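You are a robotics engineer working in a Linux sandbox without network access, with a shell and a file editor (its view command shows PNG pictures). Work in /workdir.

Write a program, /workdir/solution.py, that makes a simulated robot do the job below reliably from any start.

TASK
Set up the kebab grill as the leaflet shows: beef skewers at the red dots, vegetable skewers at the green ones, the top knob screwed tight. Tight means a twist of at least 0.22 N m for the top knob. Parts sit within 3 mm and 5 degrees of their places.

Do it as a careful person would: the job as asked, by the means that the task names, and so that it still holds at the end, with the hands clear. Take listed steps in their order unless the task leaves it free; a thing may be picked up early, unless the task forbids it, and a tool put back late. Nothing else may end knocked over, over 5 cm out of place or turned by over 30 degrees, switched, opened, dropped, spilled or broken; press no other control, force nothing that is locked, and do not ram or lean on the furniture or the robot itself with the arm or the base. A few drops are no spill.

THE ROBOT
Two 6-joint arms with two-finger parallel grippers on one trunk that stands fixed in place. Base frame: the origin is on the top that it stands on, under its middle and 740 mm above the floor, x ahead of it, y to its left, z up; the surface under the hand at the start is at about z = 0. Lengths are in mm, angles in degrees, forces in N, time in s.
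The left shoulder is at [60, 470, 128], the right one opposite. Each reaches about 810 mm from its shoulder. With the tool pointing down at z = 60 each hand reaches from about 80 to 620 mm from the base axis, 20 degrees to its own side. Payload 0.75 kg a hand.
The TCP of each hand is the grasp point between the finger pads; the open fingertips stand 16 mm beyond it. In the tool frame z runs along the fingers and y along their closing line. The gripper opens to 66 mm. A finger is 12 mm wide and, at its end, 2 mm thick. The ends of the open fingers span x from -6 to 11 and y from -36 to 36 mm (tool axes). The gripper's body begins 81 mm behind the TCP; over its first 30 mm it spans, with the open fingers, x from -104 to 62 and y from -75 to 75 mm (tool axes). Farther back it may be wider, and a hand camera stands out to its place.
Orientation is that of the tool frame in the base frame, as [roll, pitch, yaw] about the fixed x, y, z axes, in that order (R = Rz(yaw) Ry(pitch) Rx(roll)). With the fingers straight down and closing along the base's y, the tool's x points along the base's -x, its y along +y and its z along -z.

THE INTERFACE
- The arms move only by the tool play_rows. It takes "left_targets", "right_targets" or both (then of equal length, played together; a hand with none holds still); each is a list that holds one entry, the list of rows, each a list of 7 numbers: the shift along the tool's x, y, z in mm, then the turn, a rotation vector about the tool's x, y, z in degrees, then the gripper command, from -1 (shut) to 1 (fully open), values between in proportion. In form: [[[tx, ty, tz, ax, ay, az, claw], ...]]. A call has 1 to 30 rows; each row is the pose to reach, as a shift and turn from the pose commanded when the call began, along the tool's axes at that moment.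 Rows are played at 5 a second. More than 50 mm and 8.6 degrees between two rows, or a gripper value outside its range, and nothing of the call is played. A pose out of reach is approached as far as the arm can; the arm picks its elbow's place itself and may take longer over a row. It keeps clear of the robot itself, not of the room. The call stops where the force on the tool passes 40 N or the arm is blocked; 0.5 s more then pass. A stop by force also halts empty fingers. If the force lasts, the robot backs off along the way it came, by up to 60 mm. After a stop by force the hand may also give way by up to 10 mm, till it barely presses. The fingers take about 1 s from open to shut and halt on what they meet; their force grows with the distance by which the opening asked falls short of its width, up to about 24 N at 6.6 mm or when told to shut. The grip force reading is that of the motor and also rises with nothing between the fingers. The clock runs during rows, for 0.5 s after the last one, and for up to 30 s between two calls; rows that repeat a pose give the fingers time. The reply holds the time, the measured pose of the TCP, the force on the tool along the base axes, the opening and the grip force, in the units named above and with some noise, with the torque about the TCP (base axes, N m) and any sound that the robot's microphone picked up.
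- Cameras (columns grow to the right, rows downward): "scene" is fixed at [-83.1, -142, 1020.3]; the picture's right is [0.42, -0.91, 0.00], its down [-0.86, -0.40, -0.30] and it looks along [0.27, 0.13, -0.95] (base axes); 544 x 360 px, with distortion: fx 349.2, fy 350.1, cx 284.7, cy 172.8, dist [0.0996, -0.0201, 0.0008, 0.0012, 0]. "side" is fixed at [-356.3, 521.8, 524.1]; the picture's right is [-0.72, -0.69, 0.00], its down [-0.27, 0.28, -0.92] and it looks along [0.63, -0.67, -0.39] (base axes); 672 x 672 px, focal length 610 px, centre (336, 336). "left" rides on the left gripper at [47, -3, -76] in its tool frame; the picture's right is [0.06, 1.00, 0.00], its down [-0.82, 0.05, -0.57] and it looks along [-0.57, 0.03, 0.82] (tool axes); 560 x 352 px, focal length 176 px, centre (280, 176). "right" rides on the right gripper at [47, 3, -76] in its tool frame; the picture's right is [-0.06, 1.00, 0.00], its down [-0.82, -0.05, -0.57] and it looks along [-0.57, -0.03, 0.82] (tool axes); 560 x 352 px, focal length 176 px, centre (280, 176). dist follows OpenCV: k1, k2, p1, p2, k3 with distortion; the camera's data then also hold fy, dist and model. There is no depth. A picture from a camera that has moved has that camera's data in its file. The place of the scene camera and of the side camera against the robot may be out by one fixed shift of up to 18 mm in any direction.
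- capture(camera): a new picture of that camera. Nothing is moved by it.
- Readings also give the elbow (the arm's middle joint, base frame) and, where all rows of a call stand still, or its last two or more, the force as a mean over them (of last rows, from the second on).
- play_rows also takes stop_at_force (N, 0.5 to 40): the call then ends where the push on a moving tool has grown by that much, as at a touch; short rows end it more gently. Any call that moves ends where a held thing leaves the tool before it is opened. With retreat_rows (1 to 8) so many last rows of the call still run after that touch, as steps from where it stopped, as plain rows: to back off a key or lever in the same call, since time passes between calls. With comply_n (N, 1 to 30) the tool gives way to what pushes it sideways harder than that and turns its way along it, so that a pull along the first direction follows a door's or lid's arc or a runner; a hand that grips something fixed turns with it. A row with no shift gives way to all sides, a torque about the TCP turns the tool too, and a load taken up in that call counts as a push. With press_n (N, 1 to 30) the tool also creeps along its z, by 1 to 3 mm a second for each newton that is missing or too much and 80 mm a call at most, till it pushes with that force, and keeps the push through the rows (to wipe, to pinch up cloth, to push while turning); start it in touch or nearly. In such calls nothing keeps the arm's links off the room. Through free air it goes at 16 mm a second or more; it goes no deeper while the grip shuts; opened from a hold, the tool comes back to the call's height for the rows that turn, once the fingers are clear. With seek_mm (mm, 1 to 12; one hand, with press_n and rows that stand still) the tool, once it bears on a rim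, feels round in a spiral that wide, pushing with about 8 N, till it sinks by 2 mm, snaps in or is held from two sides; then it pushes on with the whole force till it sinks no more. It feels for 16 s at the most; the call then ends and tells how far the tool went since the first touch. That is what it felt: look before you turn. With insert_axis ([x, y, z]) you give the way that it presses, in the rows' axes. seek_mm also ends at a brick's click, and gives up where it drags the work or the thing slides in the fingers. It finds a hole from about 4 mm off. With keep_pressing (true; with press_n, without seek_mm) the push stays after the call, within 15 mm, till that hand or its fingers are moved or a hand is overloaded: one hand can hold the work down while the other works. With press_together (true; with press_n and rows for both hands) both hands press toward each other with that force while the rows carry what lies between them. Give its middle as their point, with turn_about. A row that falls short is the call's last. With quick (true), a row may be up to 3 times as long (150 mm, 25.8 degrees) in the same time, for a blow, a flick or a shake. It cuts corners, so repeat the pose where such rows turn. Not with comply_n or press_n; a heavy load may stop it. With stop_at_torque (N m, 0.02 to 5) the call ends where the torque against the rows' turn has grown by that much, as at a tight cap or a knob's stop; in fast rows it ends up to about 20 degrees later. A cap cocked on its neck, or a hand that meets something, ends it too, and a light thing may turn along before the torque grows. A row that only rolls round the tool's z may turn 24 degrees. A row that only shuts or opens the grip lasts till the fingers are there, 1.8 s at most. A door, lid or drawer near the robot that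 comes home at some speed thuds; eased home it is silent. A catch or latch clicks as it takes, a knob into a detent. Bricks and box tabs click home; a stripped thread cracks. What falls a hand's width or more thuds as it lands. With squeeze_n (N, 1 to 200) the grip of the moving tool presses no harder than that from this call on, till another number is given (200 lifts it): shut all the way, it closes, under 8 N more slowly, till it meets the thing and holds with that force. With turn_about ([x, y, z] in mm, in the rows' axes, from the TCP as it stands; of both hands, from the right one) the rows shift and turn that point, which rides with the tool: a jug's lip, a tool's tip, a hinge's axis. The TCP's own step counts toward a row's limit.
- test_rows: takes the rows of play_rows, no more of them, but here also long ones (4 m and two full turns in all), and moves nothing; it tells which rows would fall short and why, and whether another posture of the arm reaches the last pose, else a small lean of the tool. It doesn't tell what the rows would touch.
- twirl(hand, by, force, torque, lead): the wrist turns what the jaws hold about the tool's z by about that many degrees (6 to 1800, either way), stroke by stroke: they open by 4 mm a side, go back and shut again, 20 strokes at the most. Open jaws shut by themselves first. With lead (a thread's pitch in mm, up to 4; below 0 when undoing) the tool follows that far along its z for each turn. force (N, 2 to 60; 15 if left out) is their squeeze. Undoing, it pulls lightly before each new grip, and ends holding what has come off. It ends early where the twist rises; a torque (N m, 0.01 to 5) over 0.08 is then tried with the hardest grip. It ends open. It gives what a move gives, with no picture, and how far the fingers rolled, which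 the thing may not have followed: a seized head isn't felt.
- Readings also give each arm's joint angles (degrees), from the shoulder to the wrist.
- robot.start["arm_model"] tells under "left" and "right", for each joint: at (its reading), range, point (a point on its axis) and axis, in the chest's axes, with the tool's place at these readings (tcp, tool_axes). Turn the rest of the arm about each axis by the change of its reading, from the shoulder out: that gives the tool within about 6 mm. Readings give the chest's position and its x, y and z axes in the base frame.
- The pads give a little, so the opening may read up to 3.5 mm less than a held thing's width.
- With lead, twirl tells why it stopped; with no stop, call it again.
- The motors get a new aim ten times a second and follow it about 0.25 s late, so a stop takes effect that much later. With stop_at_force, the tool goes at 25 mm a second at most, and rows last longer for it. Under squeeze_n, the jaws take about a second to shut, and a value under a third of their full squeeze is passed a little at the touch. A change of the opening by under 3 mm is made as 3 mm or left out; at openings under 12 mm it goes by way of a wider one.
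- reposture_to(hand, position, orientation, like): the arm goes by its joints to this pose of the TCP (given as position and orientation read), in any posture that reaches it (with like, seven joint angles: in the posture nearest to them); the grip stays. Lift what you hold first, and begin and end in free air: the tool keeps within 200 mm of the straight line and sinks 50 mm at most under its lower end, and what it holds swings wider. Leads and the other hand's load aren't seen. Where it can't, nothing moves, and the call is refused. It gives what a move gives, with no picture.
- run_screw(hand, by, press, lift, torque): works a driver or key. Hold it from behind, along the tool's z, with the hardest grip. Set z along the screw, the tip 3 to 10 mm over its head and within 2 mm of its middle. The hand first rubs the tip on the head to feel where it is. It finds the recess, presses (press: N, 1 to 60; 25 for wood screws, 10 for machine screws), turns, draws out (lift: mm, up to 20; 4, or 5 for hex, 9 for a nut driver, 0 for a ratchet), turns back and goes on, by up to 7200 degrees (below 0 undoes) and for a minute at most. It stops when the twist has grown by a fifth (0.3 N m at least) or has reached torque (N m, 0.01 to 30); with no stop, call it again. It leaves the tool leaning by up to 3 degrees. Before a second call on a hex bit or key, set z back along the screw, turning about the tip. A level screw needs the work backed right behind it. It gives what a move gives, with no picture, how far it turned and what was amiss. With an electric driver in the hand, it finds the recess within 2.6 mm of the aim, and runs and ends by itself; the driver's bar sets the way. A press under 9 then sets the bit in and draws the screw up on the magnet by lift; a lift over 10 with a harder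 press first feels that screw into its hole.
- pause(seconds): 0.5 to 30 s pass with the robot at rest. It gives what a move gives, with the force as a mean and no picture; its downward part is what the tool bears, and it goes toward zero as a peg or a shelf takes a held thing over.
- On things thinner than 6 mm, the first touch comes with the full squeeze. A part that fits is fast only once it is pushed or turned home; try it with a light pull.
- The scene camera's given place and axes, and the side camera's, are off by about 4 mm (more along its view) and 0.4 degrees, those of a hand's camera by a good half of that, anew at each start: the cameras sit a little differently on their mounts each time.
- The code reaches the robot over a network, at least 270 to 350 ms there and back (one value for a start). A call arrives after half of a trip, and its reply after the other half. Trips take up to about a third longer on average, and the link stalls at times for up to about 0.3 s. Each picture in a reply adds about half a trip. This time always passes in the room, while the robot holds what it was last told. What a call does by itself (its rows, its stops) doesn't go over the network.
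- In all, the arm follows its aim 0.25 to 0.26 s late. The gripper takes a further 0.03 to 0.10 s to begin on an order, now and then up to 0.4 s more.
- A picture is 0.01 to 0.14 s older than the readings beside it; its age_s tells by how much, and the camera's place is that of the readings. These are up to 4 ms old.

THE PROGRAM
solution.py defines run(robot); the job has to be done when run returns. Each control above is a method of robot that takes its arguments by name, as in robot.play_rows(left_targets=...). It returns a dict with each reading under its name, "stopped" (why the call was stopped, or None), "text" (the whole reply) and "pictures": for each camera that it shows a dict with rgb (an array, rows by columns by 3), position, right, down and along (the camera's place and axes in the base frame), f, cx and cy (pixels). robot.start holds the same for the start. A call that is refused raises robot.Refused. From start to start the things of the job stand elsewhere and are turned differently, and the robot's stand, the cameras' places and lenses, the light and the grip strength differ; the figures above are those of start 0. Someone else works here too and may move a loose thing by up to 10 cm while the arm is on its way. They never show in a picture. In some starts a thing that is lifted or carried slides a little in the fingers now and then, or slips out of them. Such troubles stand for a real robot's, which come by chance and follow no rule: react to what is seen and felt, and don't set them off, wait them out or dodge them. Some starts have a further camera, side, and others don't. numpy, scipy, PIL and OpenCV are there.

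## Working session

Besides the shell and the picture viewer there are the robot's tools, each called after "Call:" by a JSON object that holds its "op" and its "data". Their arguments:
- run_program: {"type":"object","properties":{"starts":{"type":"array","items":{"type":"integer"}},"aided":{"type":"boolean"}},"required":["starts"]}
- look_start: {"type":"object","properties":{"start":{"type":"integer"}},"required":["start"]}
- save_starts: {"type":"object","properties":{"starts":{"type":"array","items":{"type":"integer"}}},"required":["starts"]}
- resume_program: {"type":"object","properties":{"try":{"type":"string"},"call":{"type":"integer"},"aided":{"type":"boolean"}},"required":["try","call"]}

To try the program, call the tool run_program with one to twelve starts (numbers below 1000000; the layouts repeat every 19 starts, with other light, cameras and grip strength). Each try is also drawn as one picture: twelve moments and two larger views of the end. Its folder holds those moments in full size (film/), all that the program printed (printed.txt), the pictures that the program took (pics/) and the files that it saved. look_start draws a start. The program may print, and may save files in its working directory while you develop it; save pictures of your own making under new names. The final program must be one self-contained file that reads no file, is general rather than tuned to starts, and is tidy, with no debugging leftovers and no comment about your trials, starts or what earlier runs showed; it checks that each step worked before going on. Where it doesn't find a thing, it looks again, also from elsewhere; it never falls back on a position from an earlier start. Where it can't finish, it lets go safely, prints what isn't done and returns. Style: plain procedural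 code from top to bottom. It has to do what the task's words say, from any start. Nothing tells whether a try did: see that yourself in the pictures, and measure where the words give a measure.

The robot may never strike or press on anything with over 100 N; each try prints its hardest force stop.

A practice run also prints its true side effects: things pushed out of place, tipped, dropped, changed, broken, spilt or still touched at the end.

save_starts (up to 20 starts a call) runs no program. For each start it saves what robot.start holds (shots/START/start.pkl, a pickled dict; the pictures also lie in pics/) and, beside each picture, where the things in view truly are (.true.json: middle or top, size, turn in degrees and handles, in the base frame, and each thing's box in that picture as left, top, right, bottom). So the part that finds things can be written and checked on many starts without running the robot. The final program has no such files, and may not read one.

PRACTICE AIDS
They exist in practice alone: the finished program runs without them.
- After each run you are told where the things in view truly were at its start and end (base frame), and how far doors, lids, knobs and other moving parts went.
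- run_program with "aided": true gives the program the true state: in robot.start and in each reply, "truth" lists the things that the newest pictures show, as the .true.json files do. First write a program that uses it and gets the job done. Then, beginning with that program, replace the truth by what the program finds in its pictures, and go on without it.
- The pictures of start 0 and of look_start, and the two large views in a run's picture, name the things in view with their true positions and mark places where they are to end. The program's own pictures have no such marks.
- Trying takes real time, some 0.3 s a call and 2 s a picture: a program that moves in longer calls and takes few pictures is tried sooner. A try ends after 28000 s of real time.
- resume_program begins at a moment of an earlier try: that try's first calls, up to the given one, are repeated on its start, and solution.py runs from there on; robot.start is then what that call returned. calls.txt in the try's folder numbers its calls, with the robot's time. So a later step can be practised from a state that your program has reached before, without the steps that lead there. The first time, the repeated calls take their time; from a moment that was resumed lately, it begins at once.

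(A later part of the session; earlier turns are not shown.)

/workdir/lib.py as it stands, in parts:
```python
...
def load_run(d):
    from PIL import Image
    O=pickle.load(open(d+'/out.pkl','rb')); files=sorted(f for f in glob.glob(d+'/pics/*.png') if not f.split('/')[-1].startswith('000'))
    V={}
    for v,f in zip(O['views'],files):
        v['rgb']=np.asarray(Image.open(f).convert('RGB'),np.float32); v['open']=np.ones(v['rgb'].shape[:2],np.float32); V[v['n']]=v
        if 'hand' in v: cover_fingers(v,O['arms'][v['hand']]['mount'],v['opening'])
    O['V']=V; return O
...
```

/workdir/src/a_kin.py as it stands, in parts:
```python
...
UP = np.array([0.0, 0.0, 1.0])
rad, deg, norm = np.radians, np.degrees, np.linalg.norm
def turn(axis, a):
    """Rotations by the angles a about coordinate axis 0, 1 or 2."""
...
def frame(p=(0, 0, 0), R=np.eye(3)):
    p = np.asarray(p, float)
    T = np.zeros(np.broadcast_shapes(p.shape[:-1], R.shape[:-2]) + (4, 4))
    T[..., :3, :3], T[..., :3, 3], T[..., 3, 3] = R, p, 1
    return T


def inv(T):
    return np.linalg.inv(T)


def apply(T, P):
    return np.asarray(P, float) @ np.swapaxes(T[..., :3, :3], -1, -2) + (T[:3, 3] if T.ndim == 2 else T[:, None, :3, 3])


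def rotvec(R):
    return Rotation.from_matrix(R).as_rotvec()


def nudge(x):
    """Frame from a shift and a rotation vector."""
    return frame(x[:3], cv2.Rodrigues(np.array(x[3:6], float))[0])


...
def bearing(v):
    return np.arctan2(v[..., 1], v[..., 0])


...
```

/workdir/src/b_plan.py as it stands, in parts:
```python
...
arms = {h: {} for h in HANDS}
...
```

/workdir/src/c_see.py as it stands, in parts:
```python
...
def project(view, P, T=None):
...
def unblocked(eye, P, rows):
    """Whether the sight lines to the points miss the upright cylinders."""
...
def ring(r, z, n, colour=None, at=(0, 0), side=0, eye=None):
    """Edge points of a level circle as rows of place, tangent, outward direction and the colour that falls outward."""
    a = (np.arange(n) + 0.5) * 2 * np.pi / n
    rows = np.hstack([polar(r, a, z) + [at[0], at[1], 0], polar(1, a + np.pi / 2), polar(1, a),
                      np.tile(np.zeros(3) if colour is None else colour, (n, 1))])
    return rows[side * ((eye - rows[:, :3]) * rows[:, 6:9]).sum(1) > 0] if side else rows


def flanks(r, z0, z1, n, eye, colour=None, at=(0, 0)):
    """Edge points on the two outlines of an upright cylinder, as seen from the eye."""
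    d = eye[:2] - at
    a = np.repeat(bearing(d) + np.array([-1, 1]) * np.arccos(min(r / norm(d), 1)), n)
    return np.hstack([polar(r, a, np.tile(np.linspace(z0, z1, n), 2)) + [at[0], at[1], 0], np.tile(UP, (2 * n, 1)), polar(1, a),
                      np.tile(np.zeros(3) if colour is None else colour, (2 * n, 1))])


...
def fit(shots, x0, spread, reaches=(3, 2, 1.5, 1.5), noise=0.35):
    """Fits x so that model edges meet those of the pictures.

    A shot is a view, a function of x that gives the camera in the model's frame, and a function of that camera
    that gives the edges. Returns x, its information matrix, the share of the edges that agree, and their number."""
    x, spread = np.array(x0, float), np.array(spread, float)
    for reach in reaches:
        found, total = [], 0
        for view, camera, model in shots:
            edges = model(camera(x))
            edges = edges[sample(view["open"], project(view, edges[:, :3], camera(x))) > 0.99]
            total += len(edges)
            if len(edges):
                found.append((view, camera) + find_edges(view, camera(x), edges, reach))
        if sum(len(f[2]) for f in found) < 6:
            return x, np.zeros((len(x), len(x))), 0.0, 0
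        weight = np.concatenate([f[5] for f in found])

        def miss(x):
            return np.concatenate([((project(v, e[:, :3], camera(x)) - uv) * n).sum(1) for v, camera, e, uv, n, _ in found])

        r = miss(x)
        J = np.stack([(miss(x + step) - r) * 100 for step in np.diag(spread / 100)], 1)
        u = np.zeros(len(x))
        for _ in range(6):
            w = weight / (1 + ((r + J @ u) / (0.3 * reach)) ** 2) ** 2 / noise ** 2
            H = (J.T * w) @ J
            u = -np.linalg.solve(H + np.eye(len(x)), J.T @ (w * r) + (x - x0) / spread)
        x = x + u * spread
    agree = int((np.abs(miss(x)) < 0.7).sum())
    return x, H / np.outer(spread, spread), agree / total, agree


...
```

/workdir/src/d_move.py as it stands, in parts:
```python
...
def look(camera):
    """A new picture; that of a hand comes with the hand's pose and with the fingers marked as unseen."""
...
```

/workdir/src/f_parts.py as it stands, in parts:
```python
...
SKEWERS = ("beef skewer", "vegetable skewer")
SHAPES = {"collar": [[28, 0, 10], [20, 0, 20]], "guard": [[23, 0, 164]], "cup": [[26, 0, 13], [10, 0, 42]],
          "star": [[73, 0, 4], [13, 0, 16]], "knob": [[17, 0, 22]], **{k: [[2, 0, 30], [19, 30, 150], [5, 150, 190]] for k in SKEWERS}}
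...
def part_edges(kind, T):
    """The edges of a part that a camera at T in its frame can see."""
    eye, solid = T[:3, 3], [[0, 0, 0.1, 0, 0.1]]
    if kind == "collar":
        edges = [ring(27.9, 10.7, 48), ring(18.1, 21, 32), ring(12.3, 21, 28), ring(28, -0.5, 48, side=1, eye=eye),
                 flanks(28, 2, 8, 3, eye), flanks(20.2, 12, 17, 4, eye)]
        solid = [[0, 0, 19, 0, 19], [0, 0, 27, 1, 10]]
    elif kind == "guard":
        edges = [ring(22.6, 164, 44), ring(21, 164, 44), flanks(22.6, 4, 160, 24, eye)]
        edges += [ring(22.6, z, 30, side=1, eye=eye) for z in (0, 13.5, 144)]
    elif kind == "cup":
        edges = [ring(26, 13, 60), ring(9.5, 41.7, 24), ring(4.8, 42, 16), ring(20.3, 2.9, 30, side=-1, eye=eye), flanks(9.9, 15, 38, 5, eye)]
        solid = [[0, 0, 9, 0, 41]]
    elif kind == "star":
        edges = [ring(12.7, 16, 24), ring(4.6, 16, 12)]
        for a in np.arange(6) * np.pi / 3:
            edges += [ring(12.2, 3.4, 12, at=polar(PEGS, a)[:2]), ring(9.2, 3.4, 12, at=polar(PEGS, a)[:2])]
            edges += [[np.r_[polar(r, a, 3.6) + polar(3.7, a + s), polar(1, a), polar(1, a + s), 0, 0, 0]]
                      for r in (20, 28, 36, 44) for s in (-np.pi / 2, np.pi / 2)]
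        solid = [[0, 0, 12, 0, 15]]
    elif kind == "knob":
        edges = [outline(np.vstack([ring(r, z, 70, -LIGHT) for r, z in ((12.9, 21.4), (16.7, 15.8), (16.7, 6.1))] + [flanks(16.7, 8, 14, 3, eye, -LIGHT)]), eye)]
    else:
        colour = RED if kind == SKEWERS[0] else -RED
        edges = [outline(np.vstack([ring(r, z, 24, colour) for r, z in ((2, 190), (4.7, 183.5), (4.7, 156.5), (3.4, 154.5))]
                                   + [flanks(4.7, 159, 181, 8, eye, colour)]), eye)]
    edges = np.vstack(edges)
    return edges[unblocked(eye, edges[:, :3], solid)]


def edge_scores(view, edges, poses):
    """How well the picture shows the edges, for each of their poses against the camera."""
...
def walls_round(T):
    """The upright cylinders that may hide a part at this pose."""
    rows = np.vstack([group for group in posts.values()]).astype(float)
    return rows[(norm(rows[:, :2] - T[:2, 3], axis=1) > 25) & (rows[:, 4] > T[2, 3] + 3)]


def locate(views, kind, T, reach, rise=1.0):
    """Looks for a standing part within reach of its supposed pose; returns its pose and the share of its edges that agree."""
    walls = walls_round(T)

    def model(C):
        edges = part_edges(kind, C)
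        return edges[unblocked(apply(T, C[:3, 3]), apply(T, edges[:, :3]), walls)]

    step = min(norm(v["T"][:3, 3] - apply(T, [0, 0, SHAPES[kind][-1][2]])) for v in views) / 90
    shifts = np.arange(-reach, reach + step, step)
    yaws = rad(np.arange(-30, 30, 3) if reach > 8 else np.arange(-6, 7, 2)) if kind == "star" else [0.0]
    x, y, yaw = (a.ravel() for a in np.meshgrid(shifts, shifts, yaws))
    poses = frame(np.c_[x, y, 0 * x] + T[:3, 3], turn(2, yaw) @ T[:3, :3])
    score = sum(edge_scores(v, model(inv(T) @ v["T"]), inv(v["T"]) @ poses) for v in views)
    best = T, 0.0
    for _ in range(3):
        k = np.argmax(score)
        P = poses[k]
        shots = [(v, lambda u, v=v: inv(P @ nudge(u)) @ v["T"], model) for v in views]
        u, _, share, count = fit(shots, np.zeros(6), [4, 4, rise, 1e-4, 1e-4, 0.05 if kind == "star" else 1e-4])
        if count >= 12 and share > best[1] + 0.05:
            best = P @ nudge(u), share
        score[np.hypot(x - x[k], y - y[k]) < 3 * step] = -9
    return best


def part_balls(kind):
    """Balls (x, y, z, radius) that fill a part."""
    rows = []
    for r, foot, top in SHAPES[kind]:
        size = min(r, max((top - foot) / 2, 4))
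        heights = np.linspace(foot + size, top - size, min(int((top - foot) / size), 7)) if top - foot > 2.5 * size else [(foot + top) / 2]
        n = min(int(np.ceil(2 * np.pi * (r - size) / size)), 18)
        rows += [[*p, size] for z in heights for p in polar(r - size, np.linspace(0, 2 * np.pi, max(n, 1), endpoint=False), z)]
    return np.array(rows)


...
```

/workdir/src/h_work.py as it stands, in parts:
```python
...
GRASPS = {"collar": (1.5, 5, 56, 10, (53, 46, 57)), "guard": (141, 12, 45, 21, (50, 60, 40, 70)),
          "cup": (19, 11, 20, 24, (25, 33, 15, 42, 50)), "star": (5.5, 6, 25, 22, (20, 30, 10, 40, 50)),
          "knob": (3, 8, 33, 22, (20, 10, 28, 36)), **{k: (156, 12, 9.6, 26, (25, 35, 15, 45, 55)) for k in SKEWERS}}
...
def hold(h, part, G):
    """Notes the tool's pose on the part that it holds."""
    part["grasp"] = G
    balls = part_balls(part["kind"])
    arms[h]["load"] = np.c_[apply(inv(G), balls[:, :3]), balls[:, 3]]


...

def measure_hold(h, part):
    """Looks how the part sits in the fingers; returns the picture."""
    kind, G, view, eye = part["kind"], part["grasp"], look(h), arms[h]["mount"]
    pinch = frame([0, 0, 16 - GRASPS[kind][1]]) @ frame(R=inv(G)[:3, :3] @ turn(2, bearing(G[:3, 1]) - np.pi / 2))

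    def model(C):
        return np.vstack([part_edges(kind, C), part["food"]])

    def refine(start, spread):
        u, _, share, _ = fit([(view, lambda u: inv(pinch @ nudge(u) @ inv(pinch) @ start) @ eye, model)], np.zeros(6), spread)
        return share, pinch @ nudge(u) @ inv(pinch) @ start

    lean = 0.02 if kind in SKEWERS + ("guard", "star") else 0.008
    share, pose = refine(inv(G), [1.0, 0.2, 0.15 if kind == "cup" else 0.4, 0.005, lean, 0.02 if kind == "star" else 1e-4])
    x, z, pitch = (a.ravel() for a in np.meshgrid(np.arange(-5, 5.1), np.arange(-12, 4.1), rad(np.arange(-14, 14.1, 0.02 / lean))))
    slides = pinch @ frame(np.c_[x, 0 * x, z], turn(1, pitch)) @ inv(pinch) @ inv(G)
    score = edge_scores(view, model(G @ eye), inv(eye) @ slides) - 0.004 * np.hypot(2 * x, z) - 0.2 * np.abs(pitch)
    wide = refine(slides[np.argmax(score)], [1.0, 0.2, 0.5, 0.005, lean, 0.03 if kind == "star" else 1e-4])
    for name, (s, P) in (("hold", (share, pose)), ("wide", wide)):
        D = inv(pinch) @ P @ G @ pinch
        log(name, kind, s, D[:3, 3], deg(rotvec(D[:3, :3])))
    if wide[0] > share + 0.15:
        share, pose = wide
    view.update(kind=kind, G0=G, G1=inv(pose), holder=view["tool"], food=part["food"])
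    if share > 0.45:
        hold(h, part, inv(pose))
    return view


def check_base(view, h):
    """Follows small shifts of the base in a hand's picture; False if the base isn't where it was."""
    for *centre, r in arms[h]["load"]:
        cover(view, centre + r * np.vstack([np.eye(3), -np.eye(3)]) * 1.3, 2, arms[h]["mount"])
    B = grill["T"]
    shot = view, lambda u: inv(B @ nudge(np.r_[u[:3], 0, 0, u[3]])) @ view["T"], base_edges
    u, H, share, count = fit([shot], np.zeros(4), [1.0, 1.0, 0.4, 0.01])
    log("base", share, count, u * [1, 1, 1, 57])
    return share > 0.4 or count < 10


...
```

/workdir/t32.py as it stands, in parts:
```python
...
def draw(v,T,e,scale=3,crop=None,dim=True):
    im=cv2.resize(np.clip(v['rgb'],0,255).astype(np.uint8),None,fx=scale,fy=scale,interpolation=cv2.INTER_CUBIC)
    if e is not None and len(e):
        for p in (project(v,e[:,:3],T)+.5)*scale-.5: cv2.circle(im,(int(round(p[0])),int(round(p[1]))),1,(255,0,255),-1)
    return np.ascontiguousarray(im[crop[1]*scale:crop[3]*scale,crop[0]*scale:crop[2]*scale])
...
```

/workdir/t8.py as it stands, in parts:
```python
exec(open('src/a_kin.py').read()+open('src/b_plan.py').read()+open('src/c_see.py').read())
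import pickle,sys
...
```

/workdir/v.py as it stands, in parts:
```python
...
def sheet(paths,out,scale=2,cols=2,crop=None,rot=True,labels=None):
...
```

View /workdir/view/a.png

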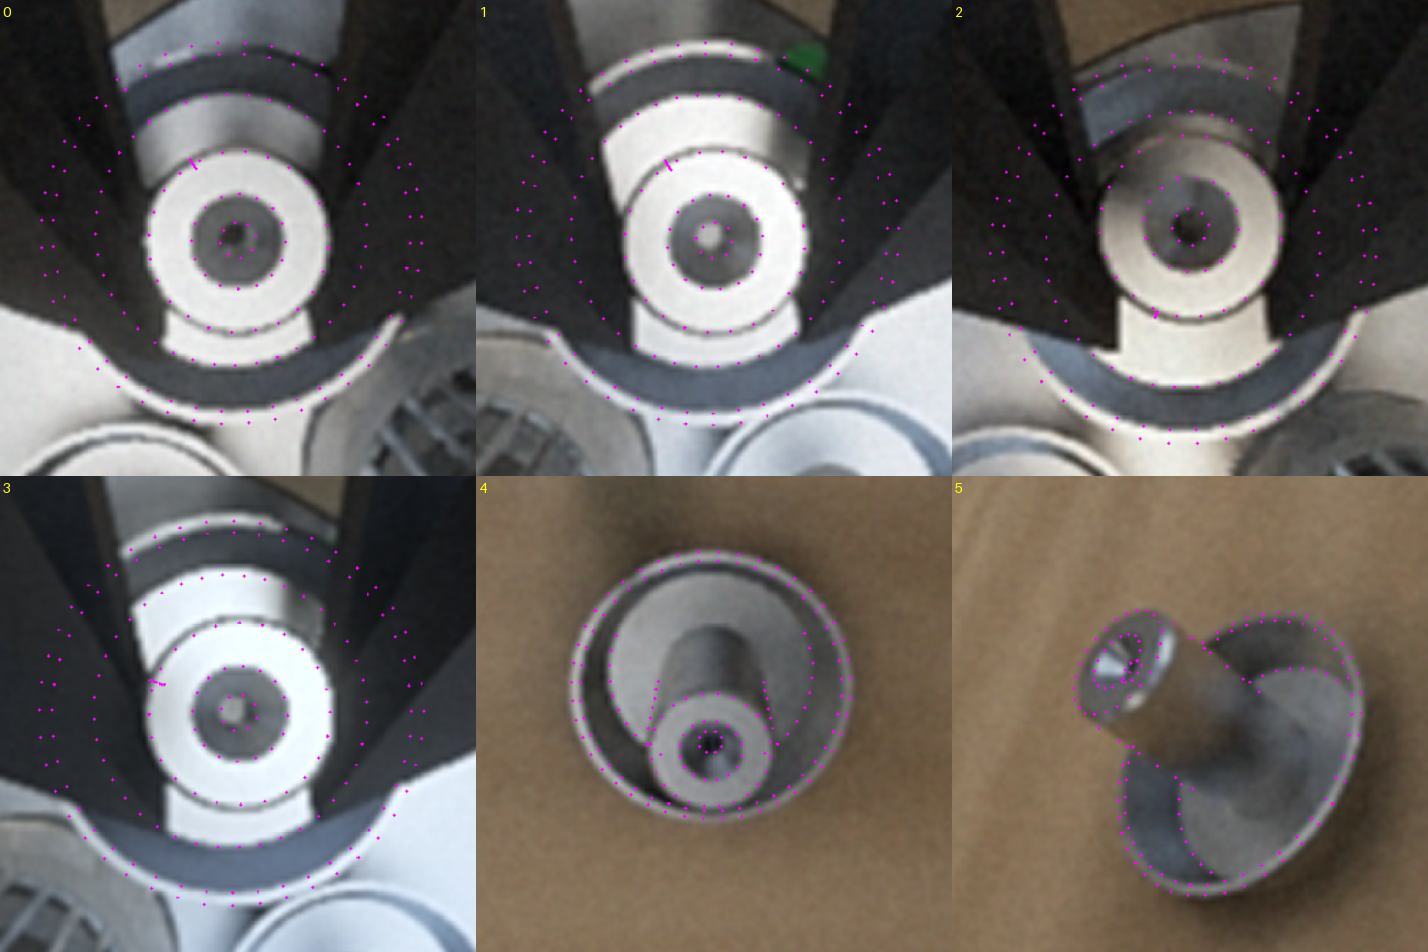

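```bash
cd /workdir && python - <<'E'
import re
p='src/c_see.py'; s=open(p).read()
s=s.replace('''    d = eye[:2] - at
    a = np.repeat(''','''    d = eye[:2] - at
    n = n if norm(d) > 1.1 * r else 0
    a = np.repeat(''')
s=s.replace('''Returns x, its information matrix, the share of the edges that agree, and their number."""''','''Returns x, its information matrix, the share of the edges in view that agree, and how many are in view."""''')
s=s.replace("return x, np.zeros((len(x), len(x))), 0.0, 0","return x, np.zeros((len(x), len(x))), 0.0, total")
s=s.replace('''    agree = int((np.abs(miss(x)) < 0.7).sum())
    return x, H / np.outer(spread, spread), agree / total, agree''','''    return x, H / np.outer(spread, spread), (np.abs(miss(x)) < 0.7).sum() / total, total''')
open(p,'w').write(s)
p='src/f_parts.py'; s=open(p).read()
a=s.index('    elif kind == "guard":'); b=s.index('    elif kind == "star":')
s=s[:a]+'''    elif kind == "guard":
        edges = [ring(22.4, 164, 44), ring(20.8, 164, 44), flanks(22.4, 152, 162, 4, eye), flanks(22.5, 4, 145, 18, eye)]
        edges += [ring(22.5, z, 36, side=1, eye=eye) for z in (0, 13.5, 56.5, 104, 150.5)] + [ring(22.2, z, 36, side=-1, eye=eye) for z in (60, 108.2)]
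    elif kind == "cup":
        edges = [ring(26.2, 13.5, 44), ring(24.6, 13.5, 52), ring(9.2, 42, 28), ring(4.8, 42, 20), ring(20.4, 2.6, 44, side=-1, eye=eye),
                 flanks(10, 15, 38, 5, eye)]
        solid = [[0, 0, 9, 0, 41]]
'''+s[b:]
a=s.index('def locate('); b=s.index('def part_balls(')
s=s[:a]+'''def best_fit(views, model, poses, score, cost, pivot, spread, tries):
    """Refines the best-scoring poses of a part about a pivot; returns the winner and the share of its edges that agree."""
    probes = apply(poses, model(inv(poses[0]) @ views[0]["T"])[::9, :3])
    apart = norm(probes[0].mean(0) - views[0]["T"][:3, 3]) / 60
    score, best = score - cost, (0.0, poses[np.argmin(cost)], 0.0)
    for _ in range(tries):
        k = np.argmax(score)
        P = poses[k] @ pivot
        shots = [(v, lambda u, v=v: inv(P @ nudge(u) @ inv(pivot)) @ v["T"], model) for v in views]
        u, _, share, count = fit(shots, np.zeros(6), spread)
        if share * count >= 12 and share - 2 * cost[k] > best[0]:
            best = share - 2 * cost[k], P @ nudge(u) @ inv(pivot), share
        score[norm(probes - probes[k], axis=-1).max(1) < apart] = -9
    return best[1:]


def locate(views, kind, T, reach, rise=1.0):
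    """Looks for a part within reach of its supposed place; returns its pose and the share of its edges that agree."""
    walls = walls_round(T)

    def model(C):
        edges = part_edges(kind, C)
        return edges[unblocked(apply(T, C[:3, 3]), apply(T, edges[:, :3]), walls)]

    step = min(norm(v["T"][:3, 3] - apply(T, [0, 0, SHAPES[kind][-1][2]])) for v in views) / 100
    shifts = np.arange(-(reach // step), reach // step + 1) * step
    yaws = rad(np.arange(-30, 30, 3) if reach > 8 else np.arange(-6, 7, 2)) if kind == "star" else [0.0]
    x, y, yaw = (a.ravel() for a in np.meshgrid(shifts, shifts, yaws))
    poses = frame(np.c_[x, y, 0 * x] + T[:3, 3], T[:3, :3] @ turn(2, yaw))
    score = np.mean([edge_scores(v, model(inv(T) @ v["T"]), inv(v["T"]) @ poses) for v in views], 0)
    return best_fit(views, model, poses, score, 0.001 * np.hypot(x, y), frame(R=T[:3, :3].T),
                    [3, 3, rise, 1e-4, 1e-4, 0.05 if kind == "star" else 1e-4], 4)


'''+s[b:]
s=s.replace('''    probes = apply(poses, model(inv(poses[0]) @ views[0]["T"])[::9, :3])
    apart = norm(probes[0].mean(0) - views[0]["T"][:3, 3]) / 60
''','''    probes = apply(poses @ pivot, 25 * np.vstack([np.eye(3), -np.eye(3)]))
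    apart = norm(probes[0].mean(0) - views[0]["T"][:3, 3]) / 55
''')
s=s.replace('''frame(R=T[:3, :3].T),
''','''frame([0, 0, SHAPES[kind][-1][2]], T[:3, :3].T),
''')
open(p,'w').write(s)
p='src/h_work.py'; s=open(p).read()
a=s.index('def measure_hold('); b=s.index('def check_base(')
s=s[:a]+'''def measure_hold(h, part):
    """Looks how the part sits in the fingers; returns the picture."""
    kind, G, view = part["kind"], part["grasp"], look(h)
    pinch = frame(apply(G, [0, 0, 16 - GRASPS[kind][1]]) * UP, turn(2, bearing(G[:3, 1]) - np.pi / 2))

    def model(C):
        return np.vstack([part_edges(kind, C), part["food"]])

    step, tip = (1.5, 3.0) if kind == "star" else (1.0, 1.0) if kind in SKEWERS + ("guard",) else (0.75, 2.5)
    x, z, pitch, yaw = (a.ravel() for a in np.meshgrid(np.arange(-4.5 // step, 5 // step + 1) * step, np.arange(-12, 4.1, 1.5),
                                                       rad(np.arange(-15, 15.1, tip)), rad(np.arange(-16, 17, 2) if kind == "star" else 0)))
    poses = view["tool"] @ inv(G) @ pinch @ frame(np.c_[x, 0 * x, z], turn(1, pitch) @ turn(2, yaw)) @ inv(pinch)
    score = edge_scores(view, model(G @ arms[h]["mount"]), inv(view["T"]) @ poses)
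    spread = [1.0, 0.3, 1.0] + ([0.03] * 3 if kind == "star" else [0.008, 0.008 if kind == "knob" else 0.02, 1e-4])
    T, share = best_fit([view], model, poses, score, 0.004 * np.hypot(x, z) + (0.6 if kind == "knob" else 0.25) * np.abs(pitch), pinch, spread, 7)
    log("hold", kind, share, *(lambda D: (D[:3, 3], deg(rotvec(D[:3, :3]))))(inv(pinch) @ G @ inv(view["tool"]) @ T @ pinch))
    view.update(kind=kind, G0=G, G1=inv(T) @ view["tool"], holder=view["tool"], food=part["food"], share=share)
    if share > 0.45:
        hold(h, part, inv(T) @ view["tool"])
    return view


'''+s[b:]
open(p,'w').write(s)
E
cat > t38.py <<'E'
exec(open('dimfit.py').read())
def log(*a): print(*['%.2f'%x if isinstance(x,float) else x for x in a],end=' ')
np.set_printoptions(precision=1)
ims=[]
for r in sys.argv[2:]:
    O=load_run('runs/'+r); last=None
    for n,v in O['V'].items():
        if v.get('kind','').startswith(sys.argv[1]) and (last!=n-1 or 0):
            h=v['hand']; arms[h].update(O['arms'][h]); look=lambda h:v
            part=dict(kind=v['kind'],grasp=v['G0'],food=v.get('food',np.zeros((0,12)))); t=time.time()
            print(r[4:],n,end=' '); measure_hold(h,part); print('%.1fs'%(time.time()-t))
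            C=v['G1']@inv(v['holder'])@v['T']; k=v['kind']; c=project(v,[0,0,{'guard':125,'star':0}.get(k,SHAPES[k][-1][2]*.7)],C); R={'guard':110,'star':150,'collar':70}.get(k,90 if 'skew' in k else 55)
            ims.append(cv2.resize(draw(v,C,np.vstack([part_edges(k,C),part['food']]),3,(c[0]-R,c[1]-R,c[0]+R,c[1]+R),False),(340,340),interpolation=cv2.INTER_AREA))
        if v.get('kind'): last=n
sheet(ims[:12],'view/a.png',1,4)
E
R="008_start0 008_start12 008_start5 008_start11 008_start9 008_start3"
python t38.py cup $R | awk '{printf "%s%s",$0,(NR%2?" | ":"\n")}' | sed 's/hold cup//g;s/start//g'; echo; python t38.py collar $R; python t38.py guard $R;  python t38.py knob 007_start5 007_start0 007_start12; python t38.py star $R
```

```text
0 24  0.80 [ 1.8 -0.5 -1.2] [-0.4  1.8  0. ] 0.5s | 0 27  0.94 [ 0.4 -0.2 -1.8] [-0.2 -0.4 -0. ] 0.4s
0 30  0.94 [-0.1 -0.  -1.7] [ 0.2  0.2 -0. ] 0.4s | 0 33  0.77 [-0.  -0.  -2.2] [ 0.2  0.6 -0. ] 0.4s
0 36  0.85 [-0.9 -0.  -1.6] [ 0.1  0.6 -0. ] 0.4s | 0 39  0.89 [-0.2 -0.3 -1.5] [ 0.2  0.2 -0. ] 0.4s
12 24  0.86 [ 4.6  0.2 -1.1] [ 0.3  0.9 -0. ] 0.4s | 12 27  0.89 [ 3.5 -0.6 -2.1] [ 0.3  0.2 -0. ] 0.4s
12 30  0.90 [ 2.5  0.  -2.1] [-0.1  0.1  0. ] 0.4s | 12 33  0.86 [ 0.7 -0.  -1.1] [-0.2  0.1  0. ] 0.4s
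12 36  0.84 [ 0.5  0.  -2.2] [ 0.1  0.1 -0. ] 0.4s | 12 39  0.89 [ 2.8 -0.7 -0.4] [-0.   0.1  0. ] 0.4s
5 23  0.92 [1.  0.1 2.4] [-0.1 -0.1 -0. ] 0.4s | 5 26  0.96 [0.9 0.  2.5] [ 0.   0.1 -0. ] 0.4s
5 29  0.88 [ 1.5  0.1 -2.2] [ 0.1  0.3 -0. ] 0.4s | 5 32  0.90 [ 0.3  0.1 -1.9] [ 0.2  0.2 -0. ] 0.4s
5 35  0.87 [ 3.6  0.1 -2.3] [-0.1  0.1  0. ] 0.4s | 5 38  0.77 [2.2 0.1 2.2] [-0.1 -0.  -0. ] 0.4s
11 23  0.74 [ 1.1  0.3 -2.3] [ 0.3 -0.5  0. ] 0.4s | 11 26  0.84 [-0.1  0.1 -0.6] [-0.  0.  0.] 0.4s
11 29  0.89 [1.9 0.  2.3] [-0.2  0.4  0. ] 0.4s | 11 32  0.88 [ 0.2  0.  -1.2] [-0.   0.4  0. ] 0.4s
11 35  0.88 [ 0.  -0.1 -2. ] [-0.1  0.4  0. ] 0.4s | 11 42  0.92 [ 1.6 -0.1  2.6] [-0.1  0.3  0. ] 0.4s
9 23  0.60 [ 2.5  0.4 -2.4] [-0.5 -0.1 -0. ] 0.4s | 
start0 17 hold collar 0.95 [ 1.5 -0.3  1. ] [ 0.   0.2 -0. ] 0.3s
start12 17 hold collar 0.84 [-0.9 -0.2  1.3] [ 0.1  0.4 -0. ] 0.3s
start5 17 hold collar 0.91 [-0.5  0.1  0.2] [ 0.  -0.1  0. ] 0.3s
start11 17 hold collar 0.90 [-2.7 -0.   0.2] [ 0.4  0.3 -0. ] 0.3s
start9 17 hold collar 0.84 [0.3 0.  0.1] [ 0.4  0.2 -0. ] 0.2s
start3 17 hold collar 0.88 [-1.9  0.7 -0. ] [ 0.1  1.1 -0. ] 0.3s
start0 21 hold guard 0.81 [ 0.8  0.1 -0.8] [ 0.1  0.1 -0. ] 1.0s
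start12 20 hold guard 0.67 [3.2 0.4 0.3] [-0.2  1.2  0. ] 0.7s
start5 20 hold guard 0.69 [1.5 0.1 1.3] [-0.1  2.2  0. ] 0.7s
start11 20 hold guard 0.73 [ 1.1  0.2 -0.2] [ 0.1  1.3 -0. ] 0.6s
start9 20 hold guard 0.76 [0.9 0.  0.2] [ 0.   0.3 -0. ] 0.6s
start3 20 hold guard 0.66 [ 0.1 -0.1  2.7] [ 0.3  1.4 -0. ] 0.7s
start5 17 hold knob 0.54 [2.9 0.1 0.8] [-0. -0.  0.] 0.2s
start0 66 hold star 0.69 [-0.8 -0.3 -0.1] [-0.1  0.2 -7.8] 2.7s
start12 66 hold star 0.74 [ 0.6  0.2 -0.3] [ 0.2  0.3 -4. ] 2.1s
start5 65 hold star 0.84 [ 0.2 -0.1  0.1] [0.2 0.2 4. ] 2.0s
start11 69 hold star 0.70 [-0.3  0.1 -0.3] [ 0.  -0.4  6.6] 1.9s
```

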